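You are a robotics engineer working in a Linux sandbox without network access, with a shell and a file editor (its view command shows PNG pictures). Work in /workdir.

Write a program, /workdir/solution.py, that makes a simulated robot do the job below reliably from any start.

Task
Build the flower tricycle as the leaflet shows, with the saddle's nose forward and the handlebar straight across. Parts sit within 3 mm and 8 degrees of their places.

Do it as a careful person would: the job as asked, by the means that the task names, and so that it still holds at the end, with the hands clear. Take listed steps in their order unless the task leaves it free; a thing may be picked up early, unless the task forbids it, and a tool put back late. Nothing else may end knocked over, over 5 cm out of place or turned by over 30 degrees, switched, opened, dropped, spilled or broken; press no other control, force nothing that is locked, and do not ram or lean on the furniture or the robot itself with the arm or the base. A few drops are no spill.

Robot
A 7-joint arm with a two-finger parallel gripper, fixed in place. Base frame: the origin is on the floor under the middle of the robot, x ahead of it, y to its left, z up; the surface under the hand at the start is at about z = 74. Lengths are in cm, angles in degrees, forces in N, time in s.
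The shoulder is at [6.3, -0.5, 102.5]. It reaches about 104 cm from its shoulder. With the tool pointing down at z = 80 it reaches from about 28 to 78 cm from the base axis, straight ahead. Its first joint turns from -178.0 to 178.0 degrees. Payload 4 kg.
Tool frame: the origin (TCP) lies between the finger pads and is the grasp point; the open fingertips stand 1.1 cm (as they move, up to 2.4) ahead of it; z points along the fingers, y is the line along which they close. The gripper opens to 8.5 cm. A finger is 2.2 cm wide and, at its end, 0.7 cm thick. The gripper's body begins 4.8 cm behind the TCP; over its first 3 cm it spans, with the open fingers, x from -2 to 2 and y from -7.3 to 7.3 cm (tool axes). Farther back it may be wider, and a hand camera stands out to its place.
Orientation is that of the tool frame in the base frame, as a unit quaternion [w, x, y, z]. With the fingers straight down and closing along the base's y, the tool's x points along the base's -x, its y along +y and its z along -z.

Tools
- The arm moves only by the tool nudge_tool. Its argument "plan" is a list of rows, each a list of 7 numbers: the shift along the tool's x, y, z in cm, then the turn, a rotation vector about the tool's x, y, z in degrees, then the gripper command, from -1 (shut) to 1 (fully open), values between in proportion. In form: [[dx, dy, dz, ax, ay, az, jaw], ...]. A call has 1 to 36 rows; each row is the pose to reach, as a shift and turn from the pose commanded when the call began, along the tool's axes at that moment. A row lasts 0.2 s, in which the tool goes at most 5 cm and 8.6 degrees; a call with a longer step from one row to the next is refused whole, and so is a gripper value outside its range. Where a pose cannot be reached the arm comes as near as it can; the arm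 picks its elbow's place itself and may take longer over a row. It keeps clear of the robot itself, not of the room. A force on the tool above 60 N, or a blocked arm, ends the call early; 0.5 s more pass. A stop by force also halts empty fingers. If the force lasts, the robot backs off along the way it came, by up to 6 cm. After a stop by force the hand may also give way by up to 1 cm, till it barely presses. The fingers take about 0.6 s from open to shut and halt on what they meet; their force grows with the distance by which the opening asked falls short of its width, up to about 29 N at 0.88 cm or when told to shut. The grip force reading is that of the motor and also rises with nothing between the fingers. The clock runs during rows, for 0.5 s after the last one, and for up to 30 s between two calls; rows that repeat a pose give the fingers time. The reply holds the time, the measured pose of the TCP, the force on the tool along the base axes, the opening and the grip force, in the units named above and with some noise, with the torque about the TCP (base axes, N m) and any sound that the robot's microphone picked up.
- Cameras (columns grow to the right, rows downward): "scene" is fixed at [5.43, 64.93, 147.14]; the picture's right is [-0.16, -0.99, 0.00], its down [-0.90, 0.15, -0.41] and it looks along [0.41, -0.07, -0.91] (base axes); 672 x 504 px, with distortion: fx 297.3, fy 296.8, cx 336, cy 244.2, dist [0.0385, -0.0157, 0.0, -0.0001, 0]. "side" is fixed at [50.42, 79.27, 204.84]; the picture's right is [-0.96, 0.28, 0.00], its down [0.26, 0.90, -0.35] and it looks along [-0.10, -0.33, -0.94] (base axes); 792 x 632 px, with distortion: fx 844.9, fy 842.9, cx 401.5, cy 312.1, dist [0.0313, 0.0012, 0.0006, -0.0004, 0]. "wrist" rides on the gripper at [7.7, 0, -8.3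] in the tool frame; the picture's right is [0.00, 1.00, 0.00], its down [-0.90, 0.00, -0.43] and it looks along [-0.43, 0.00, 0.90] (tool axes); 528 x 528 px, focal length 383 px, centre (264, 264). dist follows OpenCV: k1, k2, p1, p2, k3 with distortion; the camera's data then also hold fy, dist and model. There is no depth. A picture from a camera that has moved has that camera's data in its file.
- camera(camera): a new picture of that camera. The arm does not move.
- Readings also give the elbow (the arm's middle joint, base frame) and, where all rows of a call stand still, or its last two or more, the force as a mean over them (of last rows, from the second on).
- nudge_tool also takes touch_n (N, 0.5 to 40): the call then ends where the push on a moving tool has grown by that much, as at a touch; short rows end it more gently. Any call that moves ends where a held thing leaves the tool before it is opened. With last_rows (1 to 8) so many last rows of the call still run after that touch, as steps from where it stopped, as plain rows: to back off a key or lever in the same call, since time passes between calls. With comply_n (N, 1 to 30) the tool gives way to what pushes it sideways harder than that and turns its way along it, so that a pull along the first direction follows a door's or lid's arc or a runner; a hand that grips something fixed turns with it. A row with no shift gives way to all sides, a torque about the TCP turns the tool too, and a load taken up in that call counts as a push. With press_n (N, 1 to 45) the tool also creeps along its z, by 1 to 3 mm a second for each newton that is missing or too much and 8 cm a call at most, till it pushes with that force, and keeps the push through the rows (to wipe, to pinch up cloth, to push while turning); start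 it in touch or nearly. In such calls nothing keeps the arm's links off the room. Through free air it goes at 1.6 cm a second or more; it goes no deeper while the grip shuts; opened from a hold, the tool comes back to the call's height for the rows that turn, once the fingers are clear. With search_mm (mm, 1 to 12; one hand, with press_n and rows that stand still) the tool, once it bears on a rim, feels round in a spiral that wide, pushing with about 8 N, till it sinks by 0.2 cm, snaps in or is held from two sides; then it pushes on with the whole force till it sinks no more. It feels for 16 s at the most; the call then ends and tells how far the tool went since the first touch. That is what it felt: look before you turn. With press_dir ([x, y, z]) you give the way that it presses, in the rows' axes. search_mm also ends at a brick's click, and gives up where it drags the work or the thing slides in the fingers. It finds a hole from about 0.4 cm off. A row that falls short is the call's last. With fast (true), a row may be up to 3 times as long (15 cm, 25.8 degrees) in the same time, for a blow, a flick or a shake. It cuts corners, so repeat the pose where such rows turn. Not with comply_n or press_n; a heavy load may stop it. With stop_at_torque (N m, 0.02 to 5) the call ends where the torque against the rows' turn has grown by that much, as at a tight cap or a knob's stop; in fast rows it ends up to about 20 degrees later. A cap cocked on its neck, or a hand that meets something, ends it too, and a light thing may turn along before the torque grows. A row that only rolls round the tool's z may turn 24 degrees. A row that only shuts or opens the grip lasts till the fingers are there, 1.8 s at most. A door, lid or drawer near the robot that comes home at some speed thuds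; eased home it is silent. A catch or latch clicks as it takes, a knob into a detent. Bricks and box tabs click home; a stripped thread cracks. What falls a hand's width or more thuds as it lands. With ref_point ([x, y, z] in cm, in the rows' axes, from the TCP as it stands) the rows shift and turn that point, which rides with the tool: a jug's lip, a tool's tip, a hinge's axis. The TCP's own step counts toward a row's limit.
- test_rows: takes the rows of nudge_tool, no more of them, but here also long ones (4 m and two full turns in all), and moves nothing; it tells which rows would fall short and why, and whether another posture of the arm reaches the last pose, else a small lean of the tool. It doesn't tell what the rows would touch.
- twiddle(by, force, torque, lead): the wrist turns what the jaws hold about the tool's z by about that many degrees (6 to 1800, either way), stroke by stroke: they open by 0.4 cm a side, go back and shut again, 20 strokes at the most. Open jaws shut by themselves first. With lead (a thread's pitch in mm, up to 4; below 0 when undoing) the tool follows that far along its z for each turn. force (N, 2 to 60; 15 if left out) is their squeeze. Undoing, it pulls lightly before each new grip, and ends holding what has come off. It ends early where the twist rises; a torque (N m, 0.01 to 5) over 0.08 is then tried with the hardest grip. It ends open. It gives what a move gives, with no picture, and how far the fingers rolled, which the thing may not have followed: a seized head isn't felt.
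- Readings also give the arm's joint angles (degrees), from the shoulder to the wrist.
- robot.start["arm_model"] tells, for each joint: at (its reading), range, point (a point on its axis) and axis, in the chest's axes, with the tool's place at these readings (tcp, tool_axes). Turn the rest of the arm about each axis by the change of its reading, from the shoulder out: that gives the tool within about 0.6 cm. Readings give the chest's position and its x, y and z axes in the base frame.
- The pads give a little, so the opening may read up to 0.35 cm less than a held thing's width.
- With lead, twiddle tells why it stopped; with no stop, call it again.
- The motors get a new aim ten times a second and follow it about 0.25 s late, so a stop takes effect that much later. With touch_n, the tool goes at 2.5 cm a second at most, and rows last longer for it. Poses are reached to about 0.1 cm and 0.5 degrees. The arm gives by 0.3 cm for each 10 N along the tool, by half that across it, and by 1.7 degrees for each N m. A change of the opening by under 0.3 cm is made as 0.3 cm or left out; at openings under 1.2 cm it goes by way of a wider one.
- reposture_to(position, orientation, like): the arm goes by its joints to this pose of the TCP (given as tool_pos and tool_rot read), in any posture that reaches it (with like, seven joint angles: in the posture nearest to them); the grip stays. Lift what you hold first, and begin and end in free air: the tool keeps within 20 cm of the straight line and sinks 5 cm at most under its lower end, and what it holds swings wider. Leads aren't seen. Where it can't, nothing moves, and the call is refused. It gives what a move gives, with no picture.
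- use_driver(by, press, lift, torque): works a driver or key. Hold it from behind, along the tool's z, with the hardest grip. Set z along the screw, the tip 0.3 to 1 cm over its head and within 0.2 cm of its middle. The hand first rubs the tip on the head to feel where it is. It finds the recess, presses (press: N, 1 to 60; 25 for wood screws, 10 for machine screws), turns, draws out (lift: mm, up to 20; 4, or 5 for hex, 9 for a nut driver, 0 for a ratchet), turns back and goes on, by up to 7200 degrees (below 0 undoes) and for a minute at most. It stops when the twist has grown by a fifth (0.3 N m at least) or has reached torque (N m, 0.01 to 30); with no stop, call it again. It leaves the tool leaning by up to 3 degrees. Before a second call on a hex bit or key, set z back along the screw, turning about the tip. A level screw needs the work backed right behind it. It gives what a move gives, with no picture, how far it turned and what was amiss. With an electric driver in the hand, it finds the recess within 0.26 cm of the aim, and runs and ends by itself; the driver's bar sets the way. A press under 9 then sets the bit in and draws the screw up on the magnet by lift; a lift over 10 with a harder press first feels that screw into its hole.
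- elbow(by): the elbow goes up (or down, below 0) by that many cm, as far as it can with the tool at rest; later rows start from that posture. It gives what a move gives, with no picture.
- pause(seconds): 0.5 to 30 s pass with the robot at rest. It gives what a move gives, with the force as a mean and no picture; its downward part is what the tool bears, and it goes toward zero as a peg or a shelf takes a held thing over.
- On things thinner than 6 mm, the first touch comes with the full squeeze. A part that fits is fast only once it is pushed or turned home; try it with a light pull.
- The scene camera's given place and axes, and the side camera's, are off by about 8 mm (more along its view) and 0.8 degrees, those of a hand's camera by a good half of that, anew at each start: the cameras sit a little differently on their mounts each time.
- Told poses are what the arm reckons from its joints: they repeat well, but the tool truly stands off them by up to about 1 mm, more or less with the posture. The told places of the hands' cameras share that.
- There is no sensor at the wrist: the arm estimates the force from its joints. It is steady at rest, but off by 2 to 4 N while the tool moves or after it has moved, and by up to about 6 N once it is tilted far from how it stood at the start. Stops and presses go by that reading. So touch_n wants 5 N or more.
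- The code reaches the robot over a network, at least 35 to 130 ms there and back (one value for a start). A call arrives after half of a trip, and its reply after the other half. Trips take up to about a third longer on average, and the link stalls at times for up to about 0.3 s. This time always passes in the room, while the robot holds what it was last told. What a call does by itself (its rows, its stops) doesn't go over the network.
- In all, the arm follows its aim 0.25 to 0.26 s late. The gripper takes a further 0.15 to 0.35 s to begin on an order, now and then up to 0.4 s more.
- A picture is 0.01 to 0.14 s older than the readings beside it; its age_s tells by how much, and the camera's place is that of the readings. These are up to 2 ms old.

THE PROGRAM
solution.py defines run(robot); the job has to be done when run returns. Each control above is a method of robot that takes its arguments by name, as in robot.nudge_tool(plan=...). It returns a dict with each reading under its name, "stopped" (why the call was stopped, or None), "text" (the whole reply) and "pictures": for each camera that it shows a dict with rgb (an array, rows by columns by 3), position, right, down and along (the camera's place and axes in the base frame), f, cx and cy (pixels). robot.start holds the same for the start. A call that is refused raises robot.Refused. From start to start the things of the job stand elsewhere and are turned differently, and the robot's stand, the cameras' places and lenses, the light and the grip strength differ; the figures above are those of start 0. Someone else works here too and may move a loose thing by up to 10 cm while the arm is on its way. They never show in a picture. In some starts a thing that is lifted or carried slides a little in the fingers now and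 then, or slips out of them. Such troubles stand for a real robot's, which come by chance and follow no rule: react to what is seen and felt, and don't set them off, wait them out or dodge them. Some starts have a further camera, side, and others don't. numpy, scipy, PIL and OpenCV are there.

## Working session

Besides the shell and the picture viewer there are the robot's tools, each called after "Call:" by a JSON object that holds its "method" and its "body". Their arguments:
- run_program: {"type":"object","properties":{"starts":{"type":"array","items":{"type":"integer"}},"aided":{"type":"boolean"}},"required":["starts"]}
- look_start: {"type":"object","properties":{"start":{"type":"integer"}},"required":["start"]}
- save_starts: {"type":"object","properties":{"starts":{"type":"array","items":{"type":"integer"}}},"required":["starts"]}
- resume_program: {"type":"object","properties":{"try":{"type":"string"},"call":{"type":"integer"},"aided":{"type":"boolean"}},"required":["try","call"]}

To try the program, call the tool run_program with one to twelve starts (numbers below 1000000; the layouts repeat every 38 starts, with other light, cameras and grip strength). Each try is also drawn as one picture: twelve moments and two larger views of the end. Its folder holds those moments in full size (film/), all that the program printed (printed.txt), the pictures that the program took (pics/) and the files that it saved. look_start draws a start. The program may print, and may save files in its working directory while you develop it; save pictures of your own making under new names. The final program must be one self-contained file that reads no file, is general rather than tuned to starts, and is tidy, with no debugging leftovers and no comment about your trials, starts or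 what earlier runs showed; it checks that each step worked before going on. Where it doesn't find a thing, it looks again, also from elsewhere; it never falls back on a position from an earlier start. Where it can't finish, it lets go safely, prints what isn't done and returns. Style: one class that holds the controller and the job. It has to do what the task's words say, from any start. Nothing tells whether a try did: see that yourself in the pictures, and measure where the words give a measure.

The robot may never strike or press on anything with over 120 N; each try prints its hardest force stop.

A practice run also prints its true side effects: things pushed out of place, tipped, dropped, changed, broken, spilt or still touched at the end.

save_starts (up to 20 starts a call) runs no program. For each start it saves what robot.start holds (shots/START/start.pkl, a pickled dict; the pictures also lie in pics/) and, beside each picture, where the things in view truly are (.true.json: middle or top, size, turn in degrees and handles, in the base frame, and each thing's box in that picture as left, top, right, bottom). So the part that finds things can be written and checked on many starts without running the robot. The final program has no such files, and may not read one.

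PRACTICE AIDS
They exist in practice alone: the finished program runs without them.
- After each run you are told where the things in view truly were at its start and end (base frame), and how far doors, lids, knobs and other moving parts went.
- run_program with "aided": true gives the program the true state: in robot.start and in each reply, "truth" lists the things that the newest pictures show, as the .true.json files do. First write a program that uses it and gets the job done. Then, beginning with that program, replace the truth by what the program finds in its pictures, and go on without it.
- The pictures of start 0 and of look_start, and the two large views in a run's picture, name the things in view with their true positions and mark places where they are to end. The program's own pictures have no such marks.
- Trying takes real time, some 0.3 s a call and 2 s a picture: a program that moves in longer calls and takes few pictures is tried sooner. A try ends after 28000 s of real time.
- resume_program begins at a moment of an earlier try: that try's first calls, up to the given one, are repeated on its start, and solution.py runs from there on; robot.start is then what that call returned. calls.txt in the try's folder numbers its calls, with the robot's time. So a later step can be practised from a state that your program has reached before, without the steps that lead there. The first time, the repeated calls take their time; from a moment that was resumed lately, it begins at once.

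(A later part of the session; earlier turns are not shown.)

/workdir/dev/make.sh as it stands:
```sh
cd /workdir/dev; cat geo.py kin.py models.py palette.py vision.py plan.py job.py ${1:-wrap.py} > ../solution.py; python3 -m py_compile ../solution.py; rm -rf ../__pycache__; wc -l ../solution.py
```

Call:
{"method": "run_program", "body": {"starts": [235,236,237,238,239,240,242,243,244,245]}}

```text
start 235: the program ran to its end; ended at 797 s after 459 calls; force stops 0; side effects: none; picture: runs/032_start235/film.png
truly, at the start (base frame, cm): tricycle frame middle [34.0, 46.8, 80.5], turned 52.0 degrees; coiled paper wheel middle [8.7, 53.4, 79.1], turned -58.0 degrees; coiled paper wheel middle [14.2, 56.8, 79.1], turned -58.0 degrees; coiled paper wheel middle [19.5, 60.6, 79.1], turned -58.0 degrees; red linchpin middle [59.7, 9.1, 74.8], turned -118.0 degrees; orange paper rose middle [65.1, 24.7, 76.2], turned -50.0 degrees; red linchpin middle [50.4, 2.6, 74.8], turned 90.0 degrees; orange paper rose middle [70.6, 12.0, 76.2], turned 178.0 degrees; black saddle middle [62.5, 18.2, 75.2], turned -12.0 degrees; gold handlebar middle [59.6, 28.9, 77.5], turned -48.0 degrees; blue-headed axle middle [45.1, 20.0, 76.1], turned -62.0 degrees; woven flower holder middle [49.2, 13.6, 75.7], turned -37.0 degrees; pin block middle [52.1, 31.2, 75.2], turned -48.0 degrees; axle rest middle [44.6, 19.7, 75.1], turned -62.0 degrees
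truly, at the end (base frame, cm): tricycle frame middle [33.9, 46.8, 80.5], turned 52.0 degrees; coiled paper wheel middle [39.2, 53.7, 79.9], turned 52.0 degrees; coiled paper wheel middle [24.1, 43.3, 80.1], turned -128.0 degrees; coiled paper wheel middle [32.7, 36.5, 80.1], turned -128.0 degrees; red linchpin middle [22.5, 44.7, 80.9], turned -112.0 degrees; orange paper rose middle [26.9, 41.2, 85.5], turned 37.0 degrees; red linchpin middle [34.5, 35.3, 80.9], turned -163.0 degrees; orange paper rose middle [30.0, 38.7, 85.5], turned 36.0 degrees; black saddle middle [32.7, 45.3, 84.7], turned 52.0 degrees; gold handlebar middle [35.6, 49.0, 88.1], turned 52.0 degrees; blue-headed axle middle [40.0, 53.1, 79.9], turned 52.0 degrees; woven flower holder middle [28.5, 39.9, 83.6], turned -127.0 degrees; wheel stand middle [14.1, 57.0, 75.0], turned -58.0 degrees; pin block middle [52.1, 31.2, 75.2], turned -48.0 degrees; leaflet middle [56.9, 69.7, 87.3], turned -46.0 degrees; axle rest middle [44.6, 19.7, 75.1], turned -62.0 degrees
left rear wheel: the wheel left the fingers
front wheel: the wheel left the fingers
saddle: the saddle did not go in
The tricycle is built.

start 236: the program ran to its end; ended at 778 s after 421 calls; force stops 0; side effects: none; picture: runs/032_start236/film.png
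truly, at the start (base frame, cm): tricycle frame middle [34.1, 33.5, 80.5], turned -46.0 degrees; coiled paper wheel middle [16.9, 55.7, 79.1], turned -56.0 degrees; coiled paper wheel middle [22.3, 59.3, 79.1], turned -56.0 degrees; coiled paper wheel middle [27.5, 63.2, 79.1], turned -56.0 degrees; red linchpin middle [54.5, 39.1, 74.8], turned 163.0 degrees; orange paper rose middle [73.3, -0.5, 76.2], turned -146.0 degrees; red linchpin middle [40.2, 2.3, 74.8], turned -166.0 degrees; orange paper rose middle [51.2, 24.6, 76.2], turned 46.0 degrees; black saddle middle [34.3, 9.6, 75.2], turned -114.0 degrees; gold handlebar middle [69.8, 14.3, 77.5], turned -45.0 degrees; blue-headed axle middle [45.3, 14.9, 76.1], turned -27.0 degrees; woven flower holder middle [54.5, -2.9, 75.7], turned -7.0 degrees; wheel stand middle [22.2, 59.5, 75.0], turned -56.0 degrees
truly, at the end (base frame, cm): tricycle frame middle [34.1, 33.5, 80.5], turned -46.0 degrees; coiled paper wheel middle [24.1, 36.0, 80.1], turned 134.0 degrees; coiled paper wheel middle [31.9, 43.6, 80.1], turned -46.0 degrees; coiled paper wheel middle [40.2, 27.3, 79.9], turned 134.0 degrees; red linchpin middle [22.6, 34.4, 80.9], turned -169.0 degrees; orange paper rose middle [26.6, 38.4, 85.5], turned 178.0 degrees; red linchpin middle [33.4, 45.2, 80.9], turned -136.0 degrees; orange paper rose middle [29.3, 41.2, 85.5], turned 102.0 degrees; black saddle middle [32.8, 34.8, 84.7], turned -46.0 degrees; gold handlebar middle [36.1, 31.5, 88.1], turned -46.0 degrees; blue-headed axle middle [39.5, 26.6, 79.9], turned -46.0 degrees; woven flower holder middle [28.0, 39.8, 83.6], turned -45.0 degrees; wheel stand middle [22.2, 59.5, 75.0], turned -56.0 degrees; leaflet middle [59.9, 53.8, 87.3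], turned -47.0 degrees; axle rest middle [45.1, 14.4, 75.1], turned -27.0 degrees
The tricycle is built.

start 237: the program ran to its end; ended at 934 s after 480 calls; force stops 0; side effects: none; picture: runs/032_start237/film.png
truly, at the start (base frame, cm): tricycle frame middle [29.1, 39.8, 80.5], turned -56.0 degrees; coiled paper wheel middle [6.5, 49.7, 79.1], turned -34.0 degrees; coiled paper wheel middle [10.1, 55.1, 79.1], turned -34.0 degrees; coiled paper wheel middle [13.4, 60.7, 79.1], turned -34.0 degrees; red linchpin middle [46.9, 29.7, 74.8], turned 16.0 degrees; orange paper rose middle [48.4, 36.1, 76.2], turned 4.0 degrees; red linchpin middle [32.5, 14.6, 74.8], turned -40.0 degrees; orange paper rose middle [69.6, 30.6, 76.2], turned 140.0 degrees; black saddle middle [54.3, 7.6, 75.2], turned -161.0 degrees; gold handlebar middle [64.6, 18.9, 77.5], turned -45.0 degrees; blue-headed axle middle [40.1, 13.9, 76.1], turned -43.0 degrees; woven flower holder middle [50.6, 2.8, 75.7], turned 102.0 degrees; pin block middle [56.9, 20.9, 75.2], turned -45.0 degrees; axle rest middle [39.7, 13.5, 75.1], turned -43.0 degrees; leaflet middle [44.1, 62.5, 87.3], turned -49.0 degrees
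truly, at the end (base frame, cm): tricycle frame middle [29.1, 39.8, 80.5], turned -56.0 degrees; coiled paper wheel middle [33.9, 32.6, 79.9], turned 124.0 degrees; coiled paper wheel middle [19.7, 44.1, 80.1], turned -56.0 degrees; coiled paper wheel middle [28.7, 50.1, 80.1], turned -56.0 degrees; red linchpin middle [17.9, 43.0, 80.9], turned -113.0 degrees; orange paper rose middle [22.5, 46.0, 85.5], turned 153.0 degrees; red linchpin middle [30.5, 51.4, 80.9], turned -121.0 degrees; orange paper rose middle [25.8, 48.2, 85.5], turned -74.0 degrees; black saddle middle [28.0, 41.3, 84.7], turned -57.0 degrees; gold handlebar middle [30.6, 37.5, 88.1], turned -56.0 degrees; blue-headed axle middle [33.1, 32.0, 79.9], turned -56.0 degrees; woven flower holder middle [24.2, 47.1, 83.6], turned -57.0 degrees; wheel stand middle [10.0, 55.2, 75.0], turned -34.0 degrees; leaflet middle [44.1, 62.5, 87.3], turned -49.0 degrees
The tricycle is built.

start 238: the program ran to its end; ended at 894 s after 480 calls; force stops 0; side effects: none; picture: runs/032_start238/film.png
truly, at the start (base frame, cm): tricycle frame middle [33.1, 37.9, 80.5], turned 12.0 degrees; coiled paper wheel middle [15.4, 51.5, 79.1], turned -40.0 degrees; coiled paper wheel middle [19.6, 56.5, 79.1], turned -40.0 degrees; coiled paper wheel middle [23.5, 61.7, 79.1], turned -40.0 degrees; red linchpin middle [43.0, 14.4, 74.7], turned -6.0 degrees; orange paper rose middle [66.1, -5.6, 76.2], turned 162.0 degrees; red linchpin middle [70.8, 22.1, 74.8], turned -78.0 degrees; orange paper rose middle [40.3, 6.5, 76.2], turned -40.0 degrees; black saddle middle [55.0, 5.4, 75.2], turned -54.0 degrees; gold handlebar middle [68.7, 15.0, 77.5], turned -42.0 degrees; blue-headed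 axle middle [40.6, 17.3, 76.1], turned -42.0 degrees; woven flower holder middle [55.8, 1.2, 75.7], turned -77.0 degrees; axle rest middle [40.3, 16.9, 75.1], turned -42.0 degrees; pin block middle [61.0, 16.6, 75.2], turned -42.0 degrees
truly, at the end (base frame, cm): tricycle frame middle [33.1, 37.8, 80.5], turned 12.0 degrees; coiled paper wheel middle [41.6, 39.8, 79.9], turned -168.0 degrees; coiled paper wheel middle [23.3, 41.3, 80.1], turned 12.0 degrees; coiled paper wheel middle [25.7, 30.6, 80.1], turned -168.0 degrees; red linchpin middle [26.2, 28.6, 80.9], turned -28.0 degrees; orange paper rose middle [25.0, 34.0, 85.5], turned -162.0 degrees; red linchpin middle [22.8, 43.4, 80.9], turned -19.0 degrees; orange paper rose middle [24.1, 37.8, 85.5], turned -74.0 degrees; black saddle middle [31.2, 37.4, 84.7], turned 13.0 degrees; gold handlebar middle [35.8, 38.4, 88.1], turned 12.0 degrees; blue-headed axle middle [41.8, 38.7, 79.9], turned 12.0 degrees; woven flower holder middle [24.5, 35.9, 83.6], turned -167.0 degrees; wheel stand middle [19.5, 56.5, 75.0], turned -40.0 degrees; axle rest middle [40.2, 16.9, 75.1], turned -42.0 degrees; leaflet middle [62.8, 53.7, 87.3], turned -47.0 degrees
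left linchpin: the pin is no longer between the fingers
left linchpin: the pin lies otherwise than planned for
saddle: the saddle did not go in
The tricycle is built.

start 239: the program ran to its end; ended at 794 s after 424 calls; force stops 0; side effects: none; picture: runs/032_start239/film.png
truly, at the start (base frame, cm): tricycle frame middle [41.8, 1.2, 80.5], turned -83.0 degrees; coiled paper wheel middle [32.4, 28.8, 79.1], turned -89.0 degrees; coiled paper wheel middle [38.9, 28.9, 79.1], turned -89.0 degrees; coiled paper wheel middle [45.4, 29.3, 79.1], turned -89.0 degrees; red linchpin middle [62.7, -0.1, 74.8], turned -103.0 degrees; orange paper rose middle [34.2, -31.4, 76.2], turned 177.0 degrees; red linchpin middle [44.5, -44.9, 74.8], turned -35.0 degrees; orange paper rose middle [66.6, -22.3, 76.2], turned 147.0 degrees; black saddle middle [60.6, -49.2, 75.2], turned -27.0 degrees; gold handlebar middle [54.0, -37.3, 77.5], turned -90.0 degrees; blue-headed axle middle [31.8, -20.2, 76.1], turned -60.0 degrees; woven flower holder middle [33.3, -39.0, 75.7], turned 36.0 degrees; wheel stand middle [38.9, 29.0, 75.0], turned -89.0 degrees; leaflet middle [78.0, 4.4, 87.3], turned -94.0 degrees
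truly, at the end (base frame, cm): tricycle frame middle [42.3, 1.1, 80.5], turned -82.0 degrees; coiled paper wheel middle [35.7, 9.0, 80.1], turned -82.0 degrees; coiled paper wheel middle [43.6, -7.6, 79.9], turned -82.0 degrees; coiled paper wheel middle [46.5, 10.5, 80.1], turned -82.0 degrees; red linchpin middle [33.6, 8.8, 80.9], turned 155.0 degrees; orange paper rose middle [43.1, 10.0, 85.5], turned -101.0 degrees; red linchpin middle [48.6, 10.7, 80.9], turned 144.0 degrees; orange paper rose middle [39.2, 9.5, 85.5], turned -68.0 degrees; black saddle middle [42.0, 2.9, 84.7], turned -82.0 degrees; gold handlebar middle [42.7, -1.7, 88.1], turned -82.0 degrees; blue-headed axle middle [42.5, -7.7, 79.9], turned -82.0 degrees; woven flower holder middle [41.1, 9.8, 83.6], turned 98.0 degrees; wheel stand middle [38.9, 29.0, 75.0], turned -89.0 degrees; leaflet middle [78.0, 4.4, 87.3], turned -94.0 degrees; axle rest middle [31.4, -20.5, 75.1], turned -60.0 degrees
The tricycle is built.

start 240: the program ran to its end; ended at 789 s after 416 calls; force stops 0; side effects: none; picture: runs/032_start240/film.png
truly, at the start (base frame, cm): tricycle frame middle [46.3, 1.4, 80.5], turned 1.0 degrees; coiled paper wheel middle [28.4, 20.6, 79.1], turned -76.0 degrees; coiled paper wheel middle [34.7, 22.1, 79.1], turned -76.0 degrees; coiled paper wheel middle [41.0, 23.9, 79.1], turned -76.0 degrees; red linchpin middle [37.6, -36.0, 74.8], turned 64.0 degrees; orange paper rose middle [67.1, -31.8, 76.2], turned 131.0 degrees; red linchpin middle [47.7, -17.4, 74.8], turned -92.0 degrees; orange paper rose middle [40.5, -46.8, 76.2], turned -69.0 degrees; black saddle middle [55.4, -8.9, 75.2], turned 103.0 degrees; gold handlebar middle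 [54.0, -42.3, 77.5], turned -90.0 degrees; blue-headed axle middle [35.3, -21.0, 76.1], turned -68.0 degrees; woven flower holder middle [32.1, -47.7, 75.7], turned 114.0 degrees; wheel stand middle [34.7, 22.2, 75.0], turned -76.0 degrees; leaflet middle [77.4, 5.3, 87.3], turned -100.0 degrees
truly, at the end (base frame, cm): tricycle frame middle [46.2, 1.4, 80.5], turned 1.0 degrees; coiled paper wheel middle [54.9, 1.6, 79.9], turned 1.0 degrees; coiled paper wheel middle [37.4, 6.7, 80.1], turned 1.0 degrees; coiled paper wheel middle [37.5, -4.2, 80.1], turned 1.0 degrees; red linchpin middle [37.4, 8.9, 80.9], turned 165.0 degrees; orange paper rose middle [37.4, -0.6, 85.5], turned 168.0 degrees; red linchpin middle [37.4, -6.3, 80.9], turned 135.0 degrees; orange paper rose middle [37.4, 3.3, 85.5], turned -65.0 degrees; black saddle middle [44.3, 1.3, 84.7], turned 1.0 degrees; gold handlebar middle [49.0, 1.4, 88.1], turned 1.0 degrees; blue-headed axle middle [55.0, 0.5, 79.9], turned 1.0 degrees; woven flower holder middle [37.4, 1.3, 83.6], turned -179.0 degrees; wheel stand middle [34.7, 22.2, 75.0], turned -76.0 degrees; axle rest middle [34.8, -21.2, 75.1], turned -68.0 degrees; leaflet middle [77.4, 5.3, 87.3], turned -100.0 degrees
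The tricycle is built.

start 242: the program ran to its end; ended at 785 s after 419 calls; force stops 0; side effects: none; picture: runs/032_start242/film.png
truly, at the start (base frame, cm): tricycle frame middle [36.2, 33.3, 80.5], turned 115.0 degrees; coiled paper wheel middle [8.8, 40.7, 79.1], turned -44.0 degrees; coiled paper wheel middle [13.4, 45.4, 79.1], turned -44.0 degrees; coiled paper wheel middle [17.7, 50.2, 79.1], turned -44.0 degrees; red linchpin middle [50.4, 44.8, 74.8], turned -156.0 degrees; orange paper rose middle [58.5, 5.8, 75.2], turned -37.0 degrees; red linchpin middle [67.3, 28.3, 74.8], turned -154.0 degrees; orange paper rose middle [52.0, -6.6, 76.2], turned -21.0 degrees; black saddle middle [72.4, -1.4, 75.2], turned -70.0 degrees; gold handlebar middle [68.4, 15.7, 77.5], turned -42.0 degrees; blue-headed axle middle [45.3, 9.9, 76.1], turned -49.0 degrees; woven flower holder middle [48.8, 0.5, 75.7], turned -63.0 degrees; wheel stand middle [13.2, 45.5, 75.0], turned -44.0 degrees
truly, at the end (base frame, cm): tricycle frame middle [36.1, 33.3, 80.5], turned 115.0 degrees; coiled paper wheel middle [44.8, 27.5, 80.1], turned -65.0 degrees; coiled paper wheel middle [32.4, 41.1, 79.9], turned 115.0 degrees; coiled paper wheel middle [34.9, 23.0, 80.1], turned 115.0 degrees; red linchpin middle [32.9, 22.2, 80.9], turned 70.0 degrees; orange paper rose middle [41.7, 26.1, 85.5], turned -77.0 degrees; red linchpin middle [46.7, 28.5, 80.9], turned 40.0 degrees; orange paper rose middle [38.1, 24.5, 85.5], turned -79.0 degrees; black saddle middle [36.9, 31.5, 84.7], turned 114.0 degrees; gold handlebar middle [35.0, 35.8, 88.1], turned -65.0 degrees; blue-headed axle middle [33.4, 41.6, 79.9], turned 115.0 degrees;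 woven flower holder middle [39.9, 25.3, 83.6], turned -65.0 degrees; axle rest middle [44.9, 9.5, 75.1], turned -49.0 degrees; wheel stand middle [13.2, 45.5, 75.0], turned -44.0 degrees; leaflet middle [64.2, 54.1, 87.3], turned -41.0 degrees; pin block middle [60.7, 17.3, 75.2], turned -42.0 degrees
The tricycle is built.

start 243: the program ran to its end; ended at 890 s after 442 calls; force stops 0; side effects: none; picture: runs/032_start243/film.png
truly, at the start (base frame, cm): tricycle frame middle [44.6, -1.5, 80.5], turned -89.0 degrees; coiled paper wheel middle [36.8, 24.7, 79.1], turned -103.0 degrees; coiled paper wheel middle [43.2, 23.3, 79.1], turned -103.0 degrees; coiled paper wheel middle [49.6, 22.1, 79.1], turned -103.0 degrees; red linchpin middle [32.7, 2.0, 74.8], turned 39.0 degrees; orange paper rose middle [59.4, 7.7, 76.2], turned 9.0 degrees; red linchpin middle [36.3, -30.4, 74.8], turned 44.0 degrees; orange paper rose middle [27.3, -28.8, 76.2], turned 65.0 degrees; black saddle middle [57.8, -48.0, 75.2], turned -70.0 degrees; gold handlebar middle [53.1, -37.3, 77.5], turned -97.0 degrees; blue-headed axle middle [34.7, -21.2, 76.1], turned -86.0 degrees; woven flower holder middle [32.6, -43.2, 75.7], turned -164.0 degrees; wheel stand middle [43.2, 23.4, 75.0], turned -103.0 degrees; leaflet middle [79.4, 4.8, 87.3], turned -89.0 degrees
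truly, at the end (base frame, cm): tricycle frame middle [44.6, -1.6, 80.5], turned -89.0 degrees; coiled paper wheel middle [44.8, -10.3, 79.9], turned -89.0 degrees; coiled paper wheel middle [39.0, 7.2, 80.1], turned -89.0 degrees; coiled paper wheel middle [49.9, 7.3, 80.1], turned -89.0 degrees; red linchpin middle [36.9, 7.1, 80.9], turned 108.0 degrees; orange paper rose middle [46.5, 7.3, 85.5], turned 45.0 degrees; red linchpin middle [52.1, 7.3, 80.9], turned 166.0 degrees; orange paper rose middle [42.6, 7.2, 85.5], turned -39.0 degrees; black saddle middle [44.5, 0.3, 84.7], turned -89.0 degrees; gold handlebar middle [44.6, -4.4, 88.1], turned -89.0 degrees; blue-headed axle middle [43.7, -10.3, 79.9], turned -89.0 degrees; woven flower holder middle [44.5, 7.3, 83.6], turned -89.0 degrees; wheel stand middle [43.2, 23.4, 75.0], turned -103.0 degrees; leaflet middle [79.4, 4.8, 87.3], turned -89.0 degrees; axle rest middle [34.1, -21.2, 75.1], turned -86.0 degrees
right rose: the rose lies otherwise than planned for
The tricycle is built.

start 244: the program ran to its end; ended at 831 s after 437 calls; force stops 0; side effects: none; picture: runs/032_start244/film.png
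truly, at the start (base frame, cm): tricycle frame middle [37.5, 35.1, 80.5], turned -157.0 degrees; coiled paper wheel middle [13.7, 53.3, 79.1], turned -75.0 degrees; coiled paper wheel middle [20.0, 55.0, 79.1], turned -75.0 degrees; coiled paper wheel middle [26.2, 56.9, 79.1], turned -75.0 degrees; red linchpin middle [64.2, 28.6, 76.7], turned 70.0 degrees; orange paper rose middle [58.8, 30.7, 76.2], turned 91.0 degrees; red linchpin middle [83.4, 12.5, 74.8], turned 169.0 degrees; orange paper rose middle [59.3, 5.3, 76.2], turned -10.0 degrees; black saddle middle [77.0, 6.7, 75.2], turned 43.0 degrees; gold handlebar middle [75.2, 15.4, 77.5], turned -45.0 degrees; blue-headed axle middle [45.4, 14.0, 76.1], turned -20.0 degrees; woven flower holder middle [77.8, 30.4, 75.7], turned -92.0 degrees; axle rest middle [45.2, 13.5, 75.1], turned -20.0 degrees; pin block middle [67.5, 17.3, 75.2], turned -45.0 degrees
truly, at the end (base frame, cm): tricycle frame middle [37.5, 35.1, 80.5], turned -157.0 degrees; coiled paper wheel middle [29.5, 31.6, 79.9], turned 23.0 degrees; coiled paper wheel middle [43.5, 43.5, 80.1], turned -157.0 degrees; coiled paper wheel middle [47.8, 33.5, 80.1], turned -157.0 degrees; red linchpin middle [48.7, 31.5, 80.9], turned 68.0 degrees; orange paper rose middle [46.4, 36.8, 85.5], turned -171.0 degrees; red linchpin middle [42.8, 45.5, 80.9], turned -121.0 degrees; orange paper rose middle [45.0, 40.4, 85.5], turned -42.0 degrees; black saddle middle [39.3, 35.8, 84.7], turned -158.0 degrees; gold handlebar middle [34.9, 34.0, 88.1], turned 23.0 degrees; blue-headed axle middle [29.1, 32.6, 79.9], turned -157.0 degrees; woven flower holder middle [45.7, 38.5, 83.6], turned 23.0 degrees; leaflet middle [57.5, 60.8, 87.3], turned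 -47.0 degrees; wheel stand middle [20.0, 55.1, 75.0], turned -75.0 degrees; axle rest middle [45.2, 13.5, 75.1], turned -20.0 degrees
left rear wheel: the wheel left the fingers
right linchpin: the pin lies otherwise than planned for
saddle: the saddle left the fingers
The tricycle is built.

start 245: the program ran to its end; ended at 2335 s after 1236 calls; force stops 0; side effects: none; picture: runs/032_start245/film.png
truly, at the start (base frame, cm): tricycle frame middle [32.1, 39.1, 80.5], turned 27.0 degrees; coiled paper wheel middle [9.7, 46.1, 79.1], turned -19.0 degrees; coiled paper wheel middle [11.9, 52.3, 79.1], turned -19.0 degrees; coiled paper wheel middle [13.7, 58.5, 79.1], turned -19.0 degrees; red linchpin middle [61.3, 11.0, 76.7], turned 64.0 degrees; orange paper rose middle [58.9, -5.0, 76.2], turned -16.0 degrees; red linchpin middle [64.6, 29.6, 74.8], turned 90.0 degrees; orange paper rose middle [71.2, 36.5, 76.2], turned 8.0 degrees; black saddle middle [55.0, 0.1, 75.2], turned -142.0 degrees; gold handlebar middle [67.5, 16.4, 77.5], turned -44.0 degrees; blue-headed axle middle [40.1, 19.7, 76.1], turned -55.0 degrees; woven flower holder middle [48.6, 1.7, 75.7], turned 83.0 degrees; pin block middle [59.8, 18.3, 75.2], turned -44.0 degrees; axle rest middle [39.6, 19.4, 75.1], turned -55.0 degrees
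truly, at the end (base frame, cm): tricycle frame middle [30.7, 39.4, 80.5], turned 26.0 degrees; coiled paper wheel middle [38.4, 43.2, 79.9], turned 26.0 degrees; coiled paper wheel middle [20.4, 40.5, 80.1], turned 26.0 degrees; coiled paper wheel middle [25.1, 30.7, 80.1], turned 26.0 degrees; red linchpin middle [19.5, 42.4, 80.9], turned 15.0 degrees; orange paper rose middle [21.9, 37.4, 85.5], turned 9.0 degrees; red linchpin middle [25.9, 28.7, 80.9], turned -143.0 degrees; orange paper rose middle [23.6, 33.9, 85.5], turned -34.0 degrees; black saddle middle [29.6, 56.8, 75.3], turned -136.0 degrees; gold handlebar middle [67.4, 16.4, 77.5], turned -44.0 degrees; blue-headed axle middle [39.0, 42.1, 79.9], turned 26.0 degrees; woven flower holder middle [22.7, 35.6, 83.6], turned 26.0 degrees; leaflet middle [57.1, 60.7, 87.3], turned -41.0 degrees; wheel stand middle [11.7, 52.2, 75.0], turned -19.0 degrees; axle rest middle [39.6, 19.4, 75.1], turned -55.0 degrees
right rear wheel: the wheel did not go in
right rear wheel: the wheel did not go in
right rear wheel: the wheel did not go in
right rear wheel: the wheel did not go in
right rear wheel: the wheel did not go in
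right rear wheel: the wheel did not go in
right rear wheel: the wheel did not go in
right rear wheel: the wheel did not go in
left linchpin: the hand has no room at the seat
left linchpin: the pin did not go in
right linchpin: the pin did not go in
right linchpin: the hand has no room at the seat
flower holder: the holder did not go in
right rose: the rose lies otherwise than planned for
right rose: the rose did not go in
right rose: the rose did not go in
saddle: the saddle did not go in
saddle: the saddle did not go in
saddle: the saddle did not go in
saddle: the saddle lies otherwise than planned for
saddle: the saddle did not go in
saddle: the saddle did not go in
saddle: the saddle did not go in
saddle: the saddle lies otherwise than planned for
saddle: the saddle did not go in
saddle: the saddle did not go in
saddle: the saddle lies otherwise than planned for
Not done: saddle, handlebar
```

```bash
cd /workdir; cat dev/wrap.py; cat dev/S; cat dev/L; sh dev/make.sh; ls runs/032_start245/pics | wc -l; ls runs/032_start245/pics | head -30; sed -n 1,40p runs/032_start245/calls.txt | cut -c1-160
```

```text
# ---------------------------------------------------------------- DEV WRAPPER
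import pickle, time, traceback, base64
RESUME = None
DROPS = 0
NAMES = {'tricycle frame':'frame','coiled paper wheel':'wheel','red linchpin':'pin','orange paper rose':'rose','black saddle':'saddle','gold handlebar':'handlebar','blue-headed axle':'axle','woven flower holder':'holder','axle rest':'rest','wheel stand':'rack','leaflet':'leaflet','pin block':'block'}
LOG = open('log.txt', 'w'); STATES = []
PLAIN = ('t','tool_pos','tool_rot','wrist_force','mean force','ft_torque','width','grasp_force','joint angles','elbow',"joints allow a turn about the tool's z of",'chest position','chest axes')
class Spy:
    drop = None
    def __init__(s, robot): s.r, s.start, s.Refused, s.n, s.t, s.truth, s.last, s.aim = robot, robot.start, robot.Refused, 0, 0, [], robot.start, None
    def __getattr__(s, name):
        def call(**k):
            if s.drop is not None and name == 'nudge_tool':
                P = k['plan']; i = max(0, min(s.drop, len(P) - 3)); s.drop = None
                r = s.r.nudge_tool(plan=P[:i] + [[*p[:6], min(1, p[6] + 0.6)] for p in P[i:i + 4]]); s.n += 1; log('DROP', f2(r['tool_pos']))
                r = dict(s.r.nudge_tool(plan=[[0] * 6 + [P[0][6]]] * 3)); s.n += 1; r['stopped'] = 'drop'; return r
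            try: r = getattr(s.r, name)(**k)
            except s.Refused as e: log('REFUSED', name, str(e)[:200]); raise
            s.n += 1; s.t = r.get('t', s.t)
            if name == 'elbow': log('ELBOW', round(k['by'], 1), np.round(s.last['elbow']), '->', np.round(r['elbow']))
            if name == 'camera': s.truth = r.get('truth', []) if k['camera'] == 'wrist' else s.truth
            else:
                s.last = r
                o = {a: np.round(b, 1).tolist() for a, b in k.items() if a not in ('plan', 'position', 'orientation', 'like')}
                e = '' if s.aim is None or name != 'nudge_tool' else 'e' + str(np.round(r['tool_pos'] - s.aim[:3, 3], 2).tolist()).replace(' ', '')
                log('', name[:3], len(k.get('plan', [])), o or '', str(np.round(r['tool_pos'], 2).tolist()).replace(' ', ''), e, 'F' + str(r['wrist_force']).replace(' ', ''), 'w', r['width'], r['grasp_force'], np.round(r['joint angles']).astype(int) if name[:3] == 'rep' else '', *[l.replace('the force on the tool changed by as much as was asked', 'TOUCH').split('; the commanded')[0] for l in r['text'].split('\n') if l.split(':')[0] not in PLAIN])
            return r
        return call
SPY = None
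def log(*a):
    LOG.write(f'{SPY.n} {SPY.t:.0f} ' + ' '.join(map(str, a)) + '\n'); LOG.flush()
def f2(a): return str(np.round(a, 2).tolist()).replace(' ', '')
def err(thing, T=None):
    T = thing.pose if T is None else T; c = apply(T, thing.body.middle); L = [t for t in SPY.truth if NAMES.get(t['name']) == thing.kind]
    if not L: return ''
    t = min(L, key=lambda t: np.linalg.norm(c - t['centre'])); return f"err {f2(c - t['centre'])} tilt {angle(T[:3, 2], Z):.0f}/{t['tilt']}"
def tilt_of(T): return round(angle(T[:3, 2], -Z) * (1 if T[2, 0] >= -0.01 else -1))
class Dev(TricycleBuilder):
    def state(s):
        return dict(n=SPY.n, things=[{k: v for k, v in vars(t).items() if k not in ('body', 'found_in')} for t in s.things], held=next((i for i, t in enumerate(s.things) if t is s.held), None),
                    slots=[next((i for i, t in enumerate(s.things) if t is sl.part), None) for sl in s.slots], truth=SPY.truth,
                    **{k: v for k, v in vars(s).items() if k not in ('robot', 'kit', 'steps', 'slots', 'parking', 'things', 'held', 'stand', 'tried')})
    def snapshot(s):
        p, w = super().snapshot(); st = s.state(); st['picture'] = {k: v for k, v in p.items() if k != 'rgb'}; st['png'] = cv2.imencode('.png', p['rgb'])[1]
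        with open('states.pk', 'ab') as f: pickle.dump(st, f)
        log('PICTURE'); return p, w
    def move(s, *stops, **k):
        SPY.aim = stops[-1]; return super().move(*stops, **k)
    def locate(s, thing, views, *a):
        old = thing.pose; super().locate(thing, views, *a); log('locate', thing.kind, len(views), 'moved', f2(difference(thing.body, thing.pose, old)), err(thing))
    def locate_mounted(s, slot, views):
        r = super().locate_mounted(slot, views); p = slot.part; seat = s.nearest_seat(slot, p.pose)
        log('MOUNTED', slot.name, len(views), r, f2(np.r_[s.frame.pose[:3, :3].T @ (p.pose - seat)[:3, 3], gap(p.pose, seat)[1]]), err(p)); return r
    def measure_grip(s, views):
        p = s.held; old = p.grip; super().measure_grip(views); log('grip', p.kind, f2(difference(p.body, p.grip, old)), err(p, views[-1].tool @ p.grip))
    def examine(s, part):
        t = time.process_time(); super().examine(part); log('EXAMINED', part.kind, 'LOST' if part.lost else f2(part.pose[:3, 3]) + ' ' + err(part), 'settled', s.settled(part.body, part.pose) is not None, 'cpu %.0f' % (time.process_time() - t))
    def glance(s):
        L = [t for t in s.things if t.lost]; r = super().glance()
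        log('glance' if r else 'GLANCE MOVED ' + ' '.join(t.kind for t in s.things if t.lost and not any(t is l for l in L))); return r
    def shove(s, part):
        log('SHOVE', part.kind); super().shove(part)
    def low_way(s, *a):
        t = time.process_time(); p = super().low_way(*a)
        log('LOW', None if p is None else ' '.join('%.0f' % (s.load_at(T)[:, 2].min() - s.table) for T in p), 'cpu %.1f' % (time.process_time() - t))
        if p and DROPS and not getattr(s.held, 'dropped', 0):
            s.held.dropped = 1; rnd = np.random.default_rng(int(1000 * abs(SPY.start['tool_pos'][0])) + SPY.n)
            if rnd.random() < DROPS * (1.5 if s.held.kind == 'wheel' else 0.6): SPY.drop = int(rnd.uniform(0, 1.3) * len(p))
        return p
    def come_to(s, stops):
        if s.held: log('HIGH')
        super().come_to(stops)
    def advance(s, *a):
        with open('marks.pk', 'ab') as f: pickle.dump(s.state(), f)
        return super().advance(*a)
    def choose(s, slot):
        t = time.process_time(); p = super().choose(slot)
        if p is None: log('PLAN NONE'); return p
        log('PLAN', slot.name, 'to', p.target.slot.name if p.target.slot else 'table', 'cost %.1f' % p.cost, 'w', p.width, tilt_of(p.lying @ p.grasp), tilt_of(p.goal @ p.grasp), 'cpu %.0f' % (time.process_time() - t)); return p
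    def survey(s):
        if RESUME:
            st = pickle.loads(base64.b64decode(RESUME)); SPY.n = st['n']
            for k, v in st.items():
                if k not in ('n', 'things', 'held', 'slots', 'truth'): setattr(s, k, v)
            s.things = [SimpleNamespace(body=s.kit[t['kind']], **{'doubtful': t['lost'], 'found_in': None, 'surprises': 0, **t}) for t in st['things']]
            s.held = None if st['held'] is None else s.things[st['held']]
            for sl, i in zip(s.slots, st['slots']): sl.part, sl.checked = None if i is None else s.things[i], True
            return
        super().survey(); log('SURVEY table %.2f' % s.table, f2(s.correction[:3, 3]), *[f'{t.kind}:' + ('LOST' if t.lost else str(np.round(apply(t.pose, t.body.middle), 1)) + '%.0f' % angle(t.pose[:3, 2], Z)) for t in s.things])
_print = print
def print(*a): log('PRINT', *a); _print(SPY.n, *a)
def run(robot):
    global SPY
    SPY = Spy(robot); np.set_printoptions(suppress=True, linewidth=200)
    if RESUME: SPY.start = pickle.loads(base64.b64decode(START))
    try: Dev(SPY).build()
    except Exception: log(traceback.format_exc()); _print(traceback.format_exc()[-500:])
    log('END cpu %.0f' % time.process_time())
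#!/bin/sh
# S run : plans, troubles and pushes
grep -E "PLAN|LOW|HIGH|GLANCE|DROP|EXAMINED|SHOVE|MOUNTED|PRINT|REFUSED|END|touch_n': 8|press_n|heard|Error|stopped" /workdir/runs/$1/log.txt | awk -v a=${2:-0} '$1>=a' | sed 's/  */ /g' | cut -d' ' -f1,3- | cut -c1-${3:-260}
#!/bin/sh
# L run from to : compact log
grep -v PICTURE /workdir/runs/$1/log.txt | awk -v a=${2:-0} -v b=${3:-99999} '$1>=a && $1<=b' | sed 's/ e\[[^]]*\]//; s/  */ /g' | cut -d' ' -f1,3- | cut -c1-${4:-220}
2369 ../solution.py
710
000_scene.json
000_scene.png
000_side.json
000_side.png
000_wrist.json
000_wrist.png
003_wrist.json
003_wrist.png
005_wrist.json
005_wrist.png
009_wrist.json
009_wrist.png
013_wrist.json
013_wrist.png
017_wrist.json
017_wrist.png
021_wrist.json
021_wrist.png
025_wrist.json
025_wrist.png
029_wrist.json
029_wrist.png
033_wrist.json
033_wrist.png
037_wrist.json
037_wrist.png
041_wrist.json
041_wrist.png
043_wrist.json
043_wrist.png
1 8.4 s reposture_to
2 8.5 s camera
3 10.6 s reposture_to
4 10.6 s camera
5 13.7 s reposture_to
6 16.4 s reposture_to
7 16.5 s camera
8 20.1 s reposture_to
9 23.7 s reposture_to
10 23.7 s camera
11 30.0 s reposture_to
12 32.3 s nudge_tool
13 32.4 s camera
14 37.8 s reposture_to
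15 39.4 s nudge_tool
16 39.5 s camera
17 49.7 s reposture_to
18 51.2 s nudge_tool
19 51.3 s camera
20 60.1 s reposture_to
21 61.7 s nudge_tool
22 61.8 s camera
23 68.6 s reposture_to
24 69.8 s nudge_tool
25 69.8 s camera
26 73.7 s reposture_to
27 74.8 s nudge_tool
28 74.9 s camera
29 109.4 s reposture_to
30 111.2 s nudge_tool
31 111.2 s camera
32 113.5 s nudge_tool
33 113.6 s camera
34 117.8 s nudge_tool
35 117.8 s camera
36 119.4 s nudge_tool
37 121.0 s nudge_tool
38 121.1 s camera
39 123.8 s nudge_tool
40 126.2 s nudge_tool
```

View /workdir/runs/032_start245/film.png

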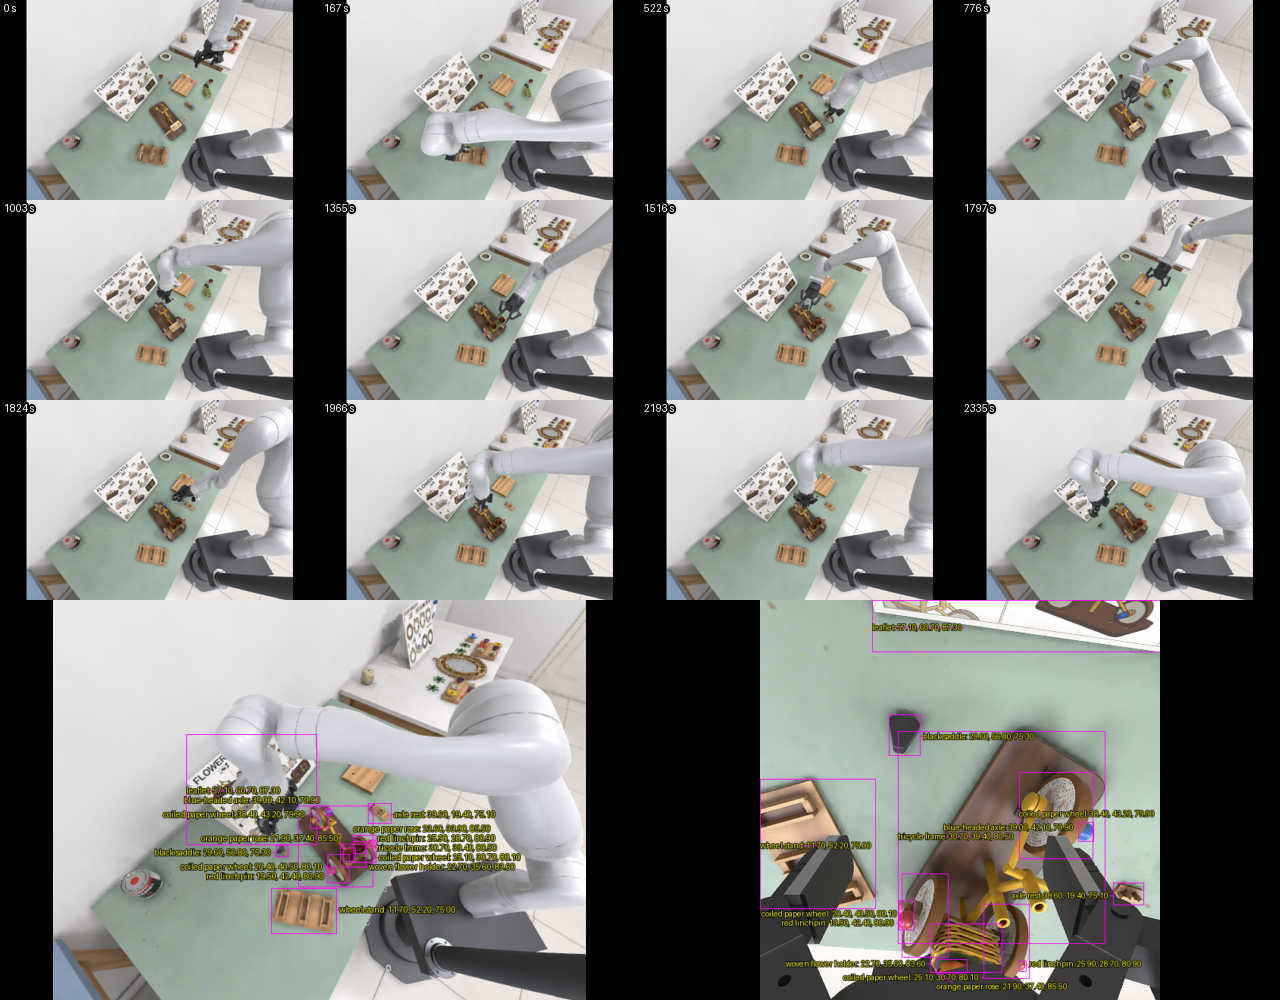

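```bash
cd /workdir; sed -i 's/^DROPS = 0$/DROPS = 0\nLIMIT = 9999/; s/^            s.n += 1; s.t = r.get(.t., s.t)$/&\n            if s.n > LIMIT: raise KeyError("limit")/' dev/wrap.py; sh dev/make.sh; sed -i 's/^LIMIT = 9999/LIMIT = 170/' solution.py; grep -n LIMIT solution.py; sed -n 1,326p dev/vision.py | grep -n "def " 
```

```text
2371 ../solution.py
2276:LIMIT = 170
2292:            if s.n > LIMIT: raise KeyError("limit")
8:def tones_of(rgb):
14:def table_tones(rgb):
21:def colour_maps(rgb, table_tone):
38:def camera_pose(picture):
43:def view_of(picture, table_tone):
51:def undistorted(picture):
57:def pixels_of(view, points):
62:def ray_of(view, pixel):
66:def cover(view, things):
78:def unblocked(view, points, others, margin):
86:def skin_seen(body, T, view):
97:def colour_fits(view, points, colours):
109:def likeness(body, T, view, others=()):
117:def evidence(body, T, views, shifts):
128:def bare_shares(view, things):
140:def ground_round(body, T, view, others):
151:def turned(body, T, vector):
157:def lattice(count, first=X, second=Y):
162:def climb(body, T, views, step, swing, plane=(X, Y)):
173:def patches_of(view, colours, free, scale):
182:def middles_of(pixels, count):
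188:def on_level(view, pixel, height):
194:def match(body, floors, view, pixel, views, wide=2):
217:def match_tumbled(body, floor, pixel, views):
236:def edge_offsets(view, pixels, normals, colours, outer, reach):
259:def edge_rows(body, T, view, reach, others):
278:def difference(body, A, B):
283:def fit(body, guess, views, spread, reaches, others=(), focus=None, expected=None):
307:def best_agreeing(body, fits, view, others=()):
313:def find_strips(view, opening):
```

Call:
{"method": "run_program", "body": {"starts": [245], "aided": true}}

```text
start 245: the program ran to its end; ended at 394 s after 171 calls; force stops 0; side effects: none; picture: runs/033_start245/film.png
truly, at the start (base frame, cm): tricycle frame middle [32.1, 39.1, 80.5], turned 27.0 degrees; coiled paper wheel middle [9.7, 46.1, 79.1], turned -19.0 degrees; coiled paper wheel middle [11.9, 52.3, 79.1], turned -19.0 degrees; coiled paper wheel middle [13.7, 58.5, 79.1], turned -19.0 degrees; red linchpin middle [61.3, 11.0, 76.7], turned 64.0 degrees; orange paper rose middle [58.9, -5.0, 76.2], turned -16.0 degrees; red linchpin middle [64.6, 29.6, 74.8], turned 90.0 degrees; orange paper rose middle [71.2, 36.5, 76.2], turned 8.0 degrees; black saddle middle [55.0, 0.1, 75.2], turned -142.0 degrees; gold handlebar middle [67.5, 16.4, 77.5], turned -44.0 degrees; blue-headed axle middle [40.1, 19.7, 76.1], turned -55.0 degrees; woven flower holder middle [48.6, 1.7, 75.7], turned 83.0 degrees; pin block middle [59.8, 18.3, 75.2], turned -44.0 degrees; axle rest middle [39.6, 19.4, 75.1], turned -55.0 degrees
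truly, at the end (base frame, cm): tricycle frame middle [32.0, 39.3, 80.5], turned 26.0 degrees; coiled paper wheel middle [9.7, 46.0, 79.1], turned -19.0 degrees; coiled paper wheel middle [21.7, 40.4, 80.1], turned 26.0 degrees; coiled paper wheel middle [26.5, 30.6, 80.1], turned 26.0 degrees; red linchpin middle [61.3, 11.0, 76.7], turned 64.0 degrees; orange paper rose middle [58.9, -5.0, 76.2], turned -16.0 degrees; red linchpin middle [64.6, 29.6, 74.8], turned 90.0 degrees; orange paper rose middle [71.2, 36.5, 76.2], turned 8.0 degrees; black saddle middle [55.0, 0.1, 75.2], turned -142.0 degrees; gold handlebar middle [67.5, 16.4, 77.5], turned -44.0 degrees; blue-headed axle middle [40.1, 19.7, 76.1], turned -55.0 degrees; woven flower holder middle [48.6, 1.7, 75.7], turned 83.0 degrees; axle rest middle [39.6, 19.4, 75.1], turned -55.0 degrees; wheel stand middle [11.7, 52.2, 75.0], turned -19.0 degrees; pin block middle [59.8, 18.3, 75.2], turned -44.0 degrees; leaflet middle [57.1, 60.7, 87.3], turned -41.0 degrees
76 right rear wheel: the wheel did not go in
87 right rear wheel: the wheel did not go in
117 right rear wheel: the wheel did not go in
128 right rear wheel: the wheel did not go in
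158 right rear wheel: the wheel did not go in
ve
    SPY.aim = stops[-1]; return super().move(*stops, **k)
                                ~~~~~~~~~~~~^^^^^^^^^^^^^
  File "solution.py", line 1160, in move
    stopped = self.note(self.robot.nudge_tool(plan=rows, **options), None if 'press_n' in options else self.aim @ steps[-1])
                        ~~~~~~~~~~~~~~~~~~~~~^^^^^^^^^^^^^^^^^^^^^^
  File "solution.py", line 2292, in call
    if s.n > LIMIT: raise KeyError("limit")
                    ^^^^^^^^^^^^^^^^^^^^^^^
KeyError: 'limit'
```

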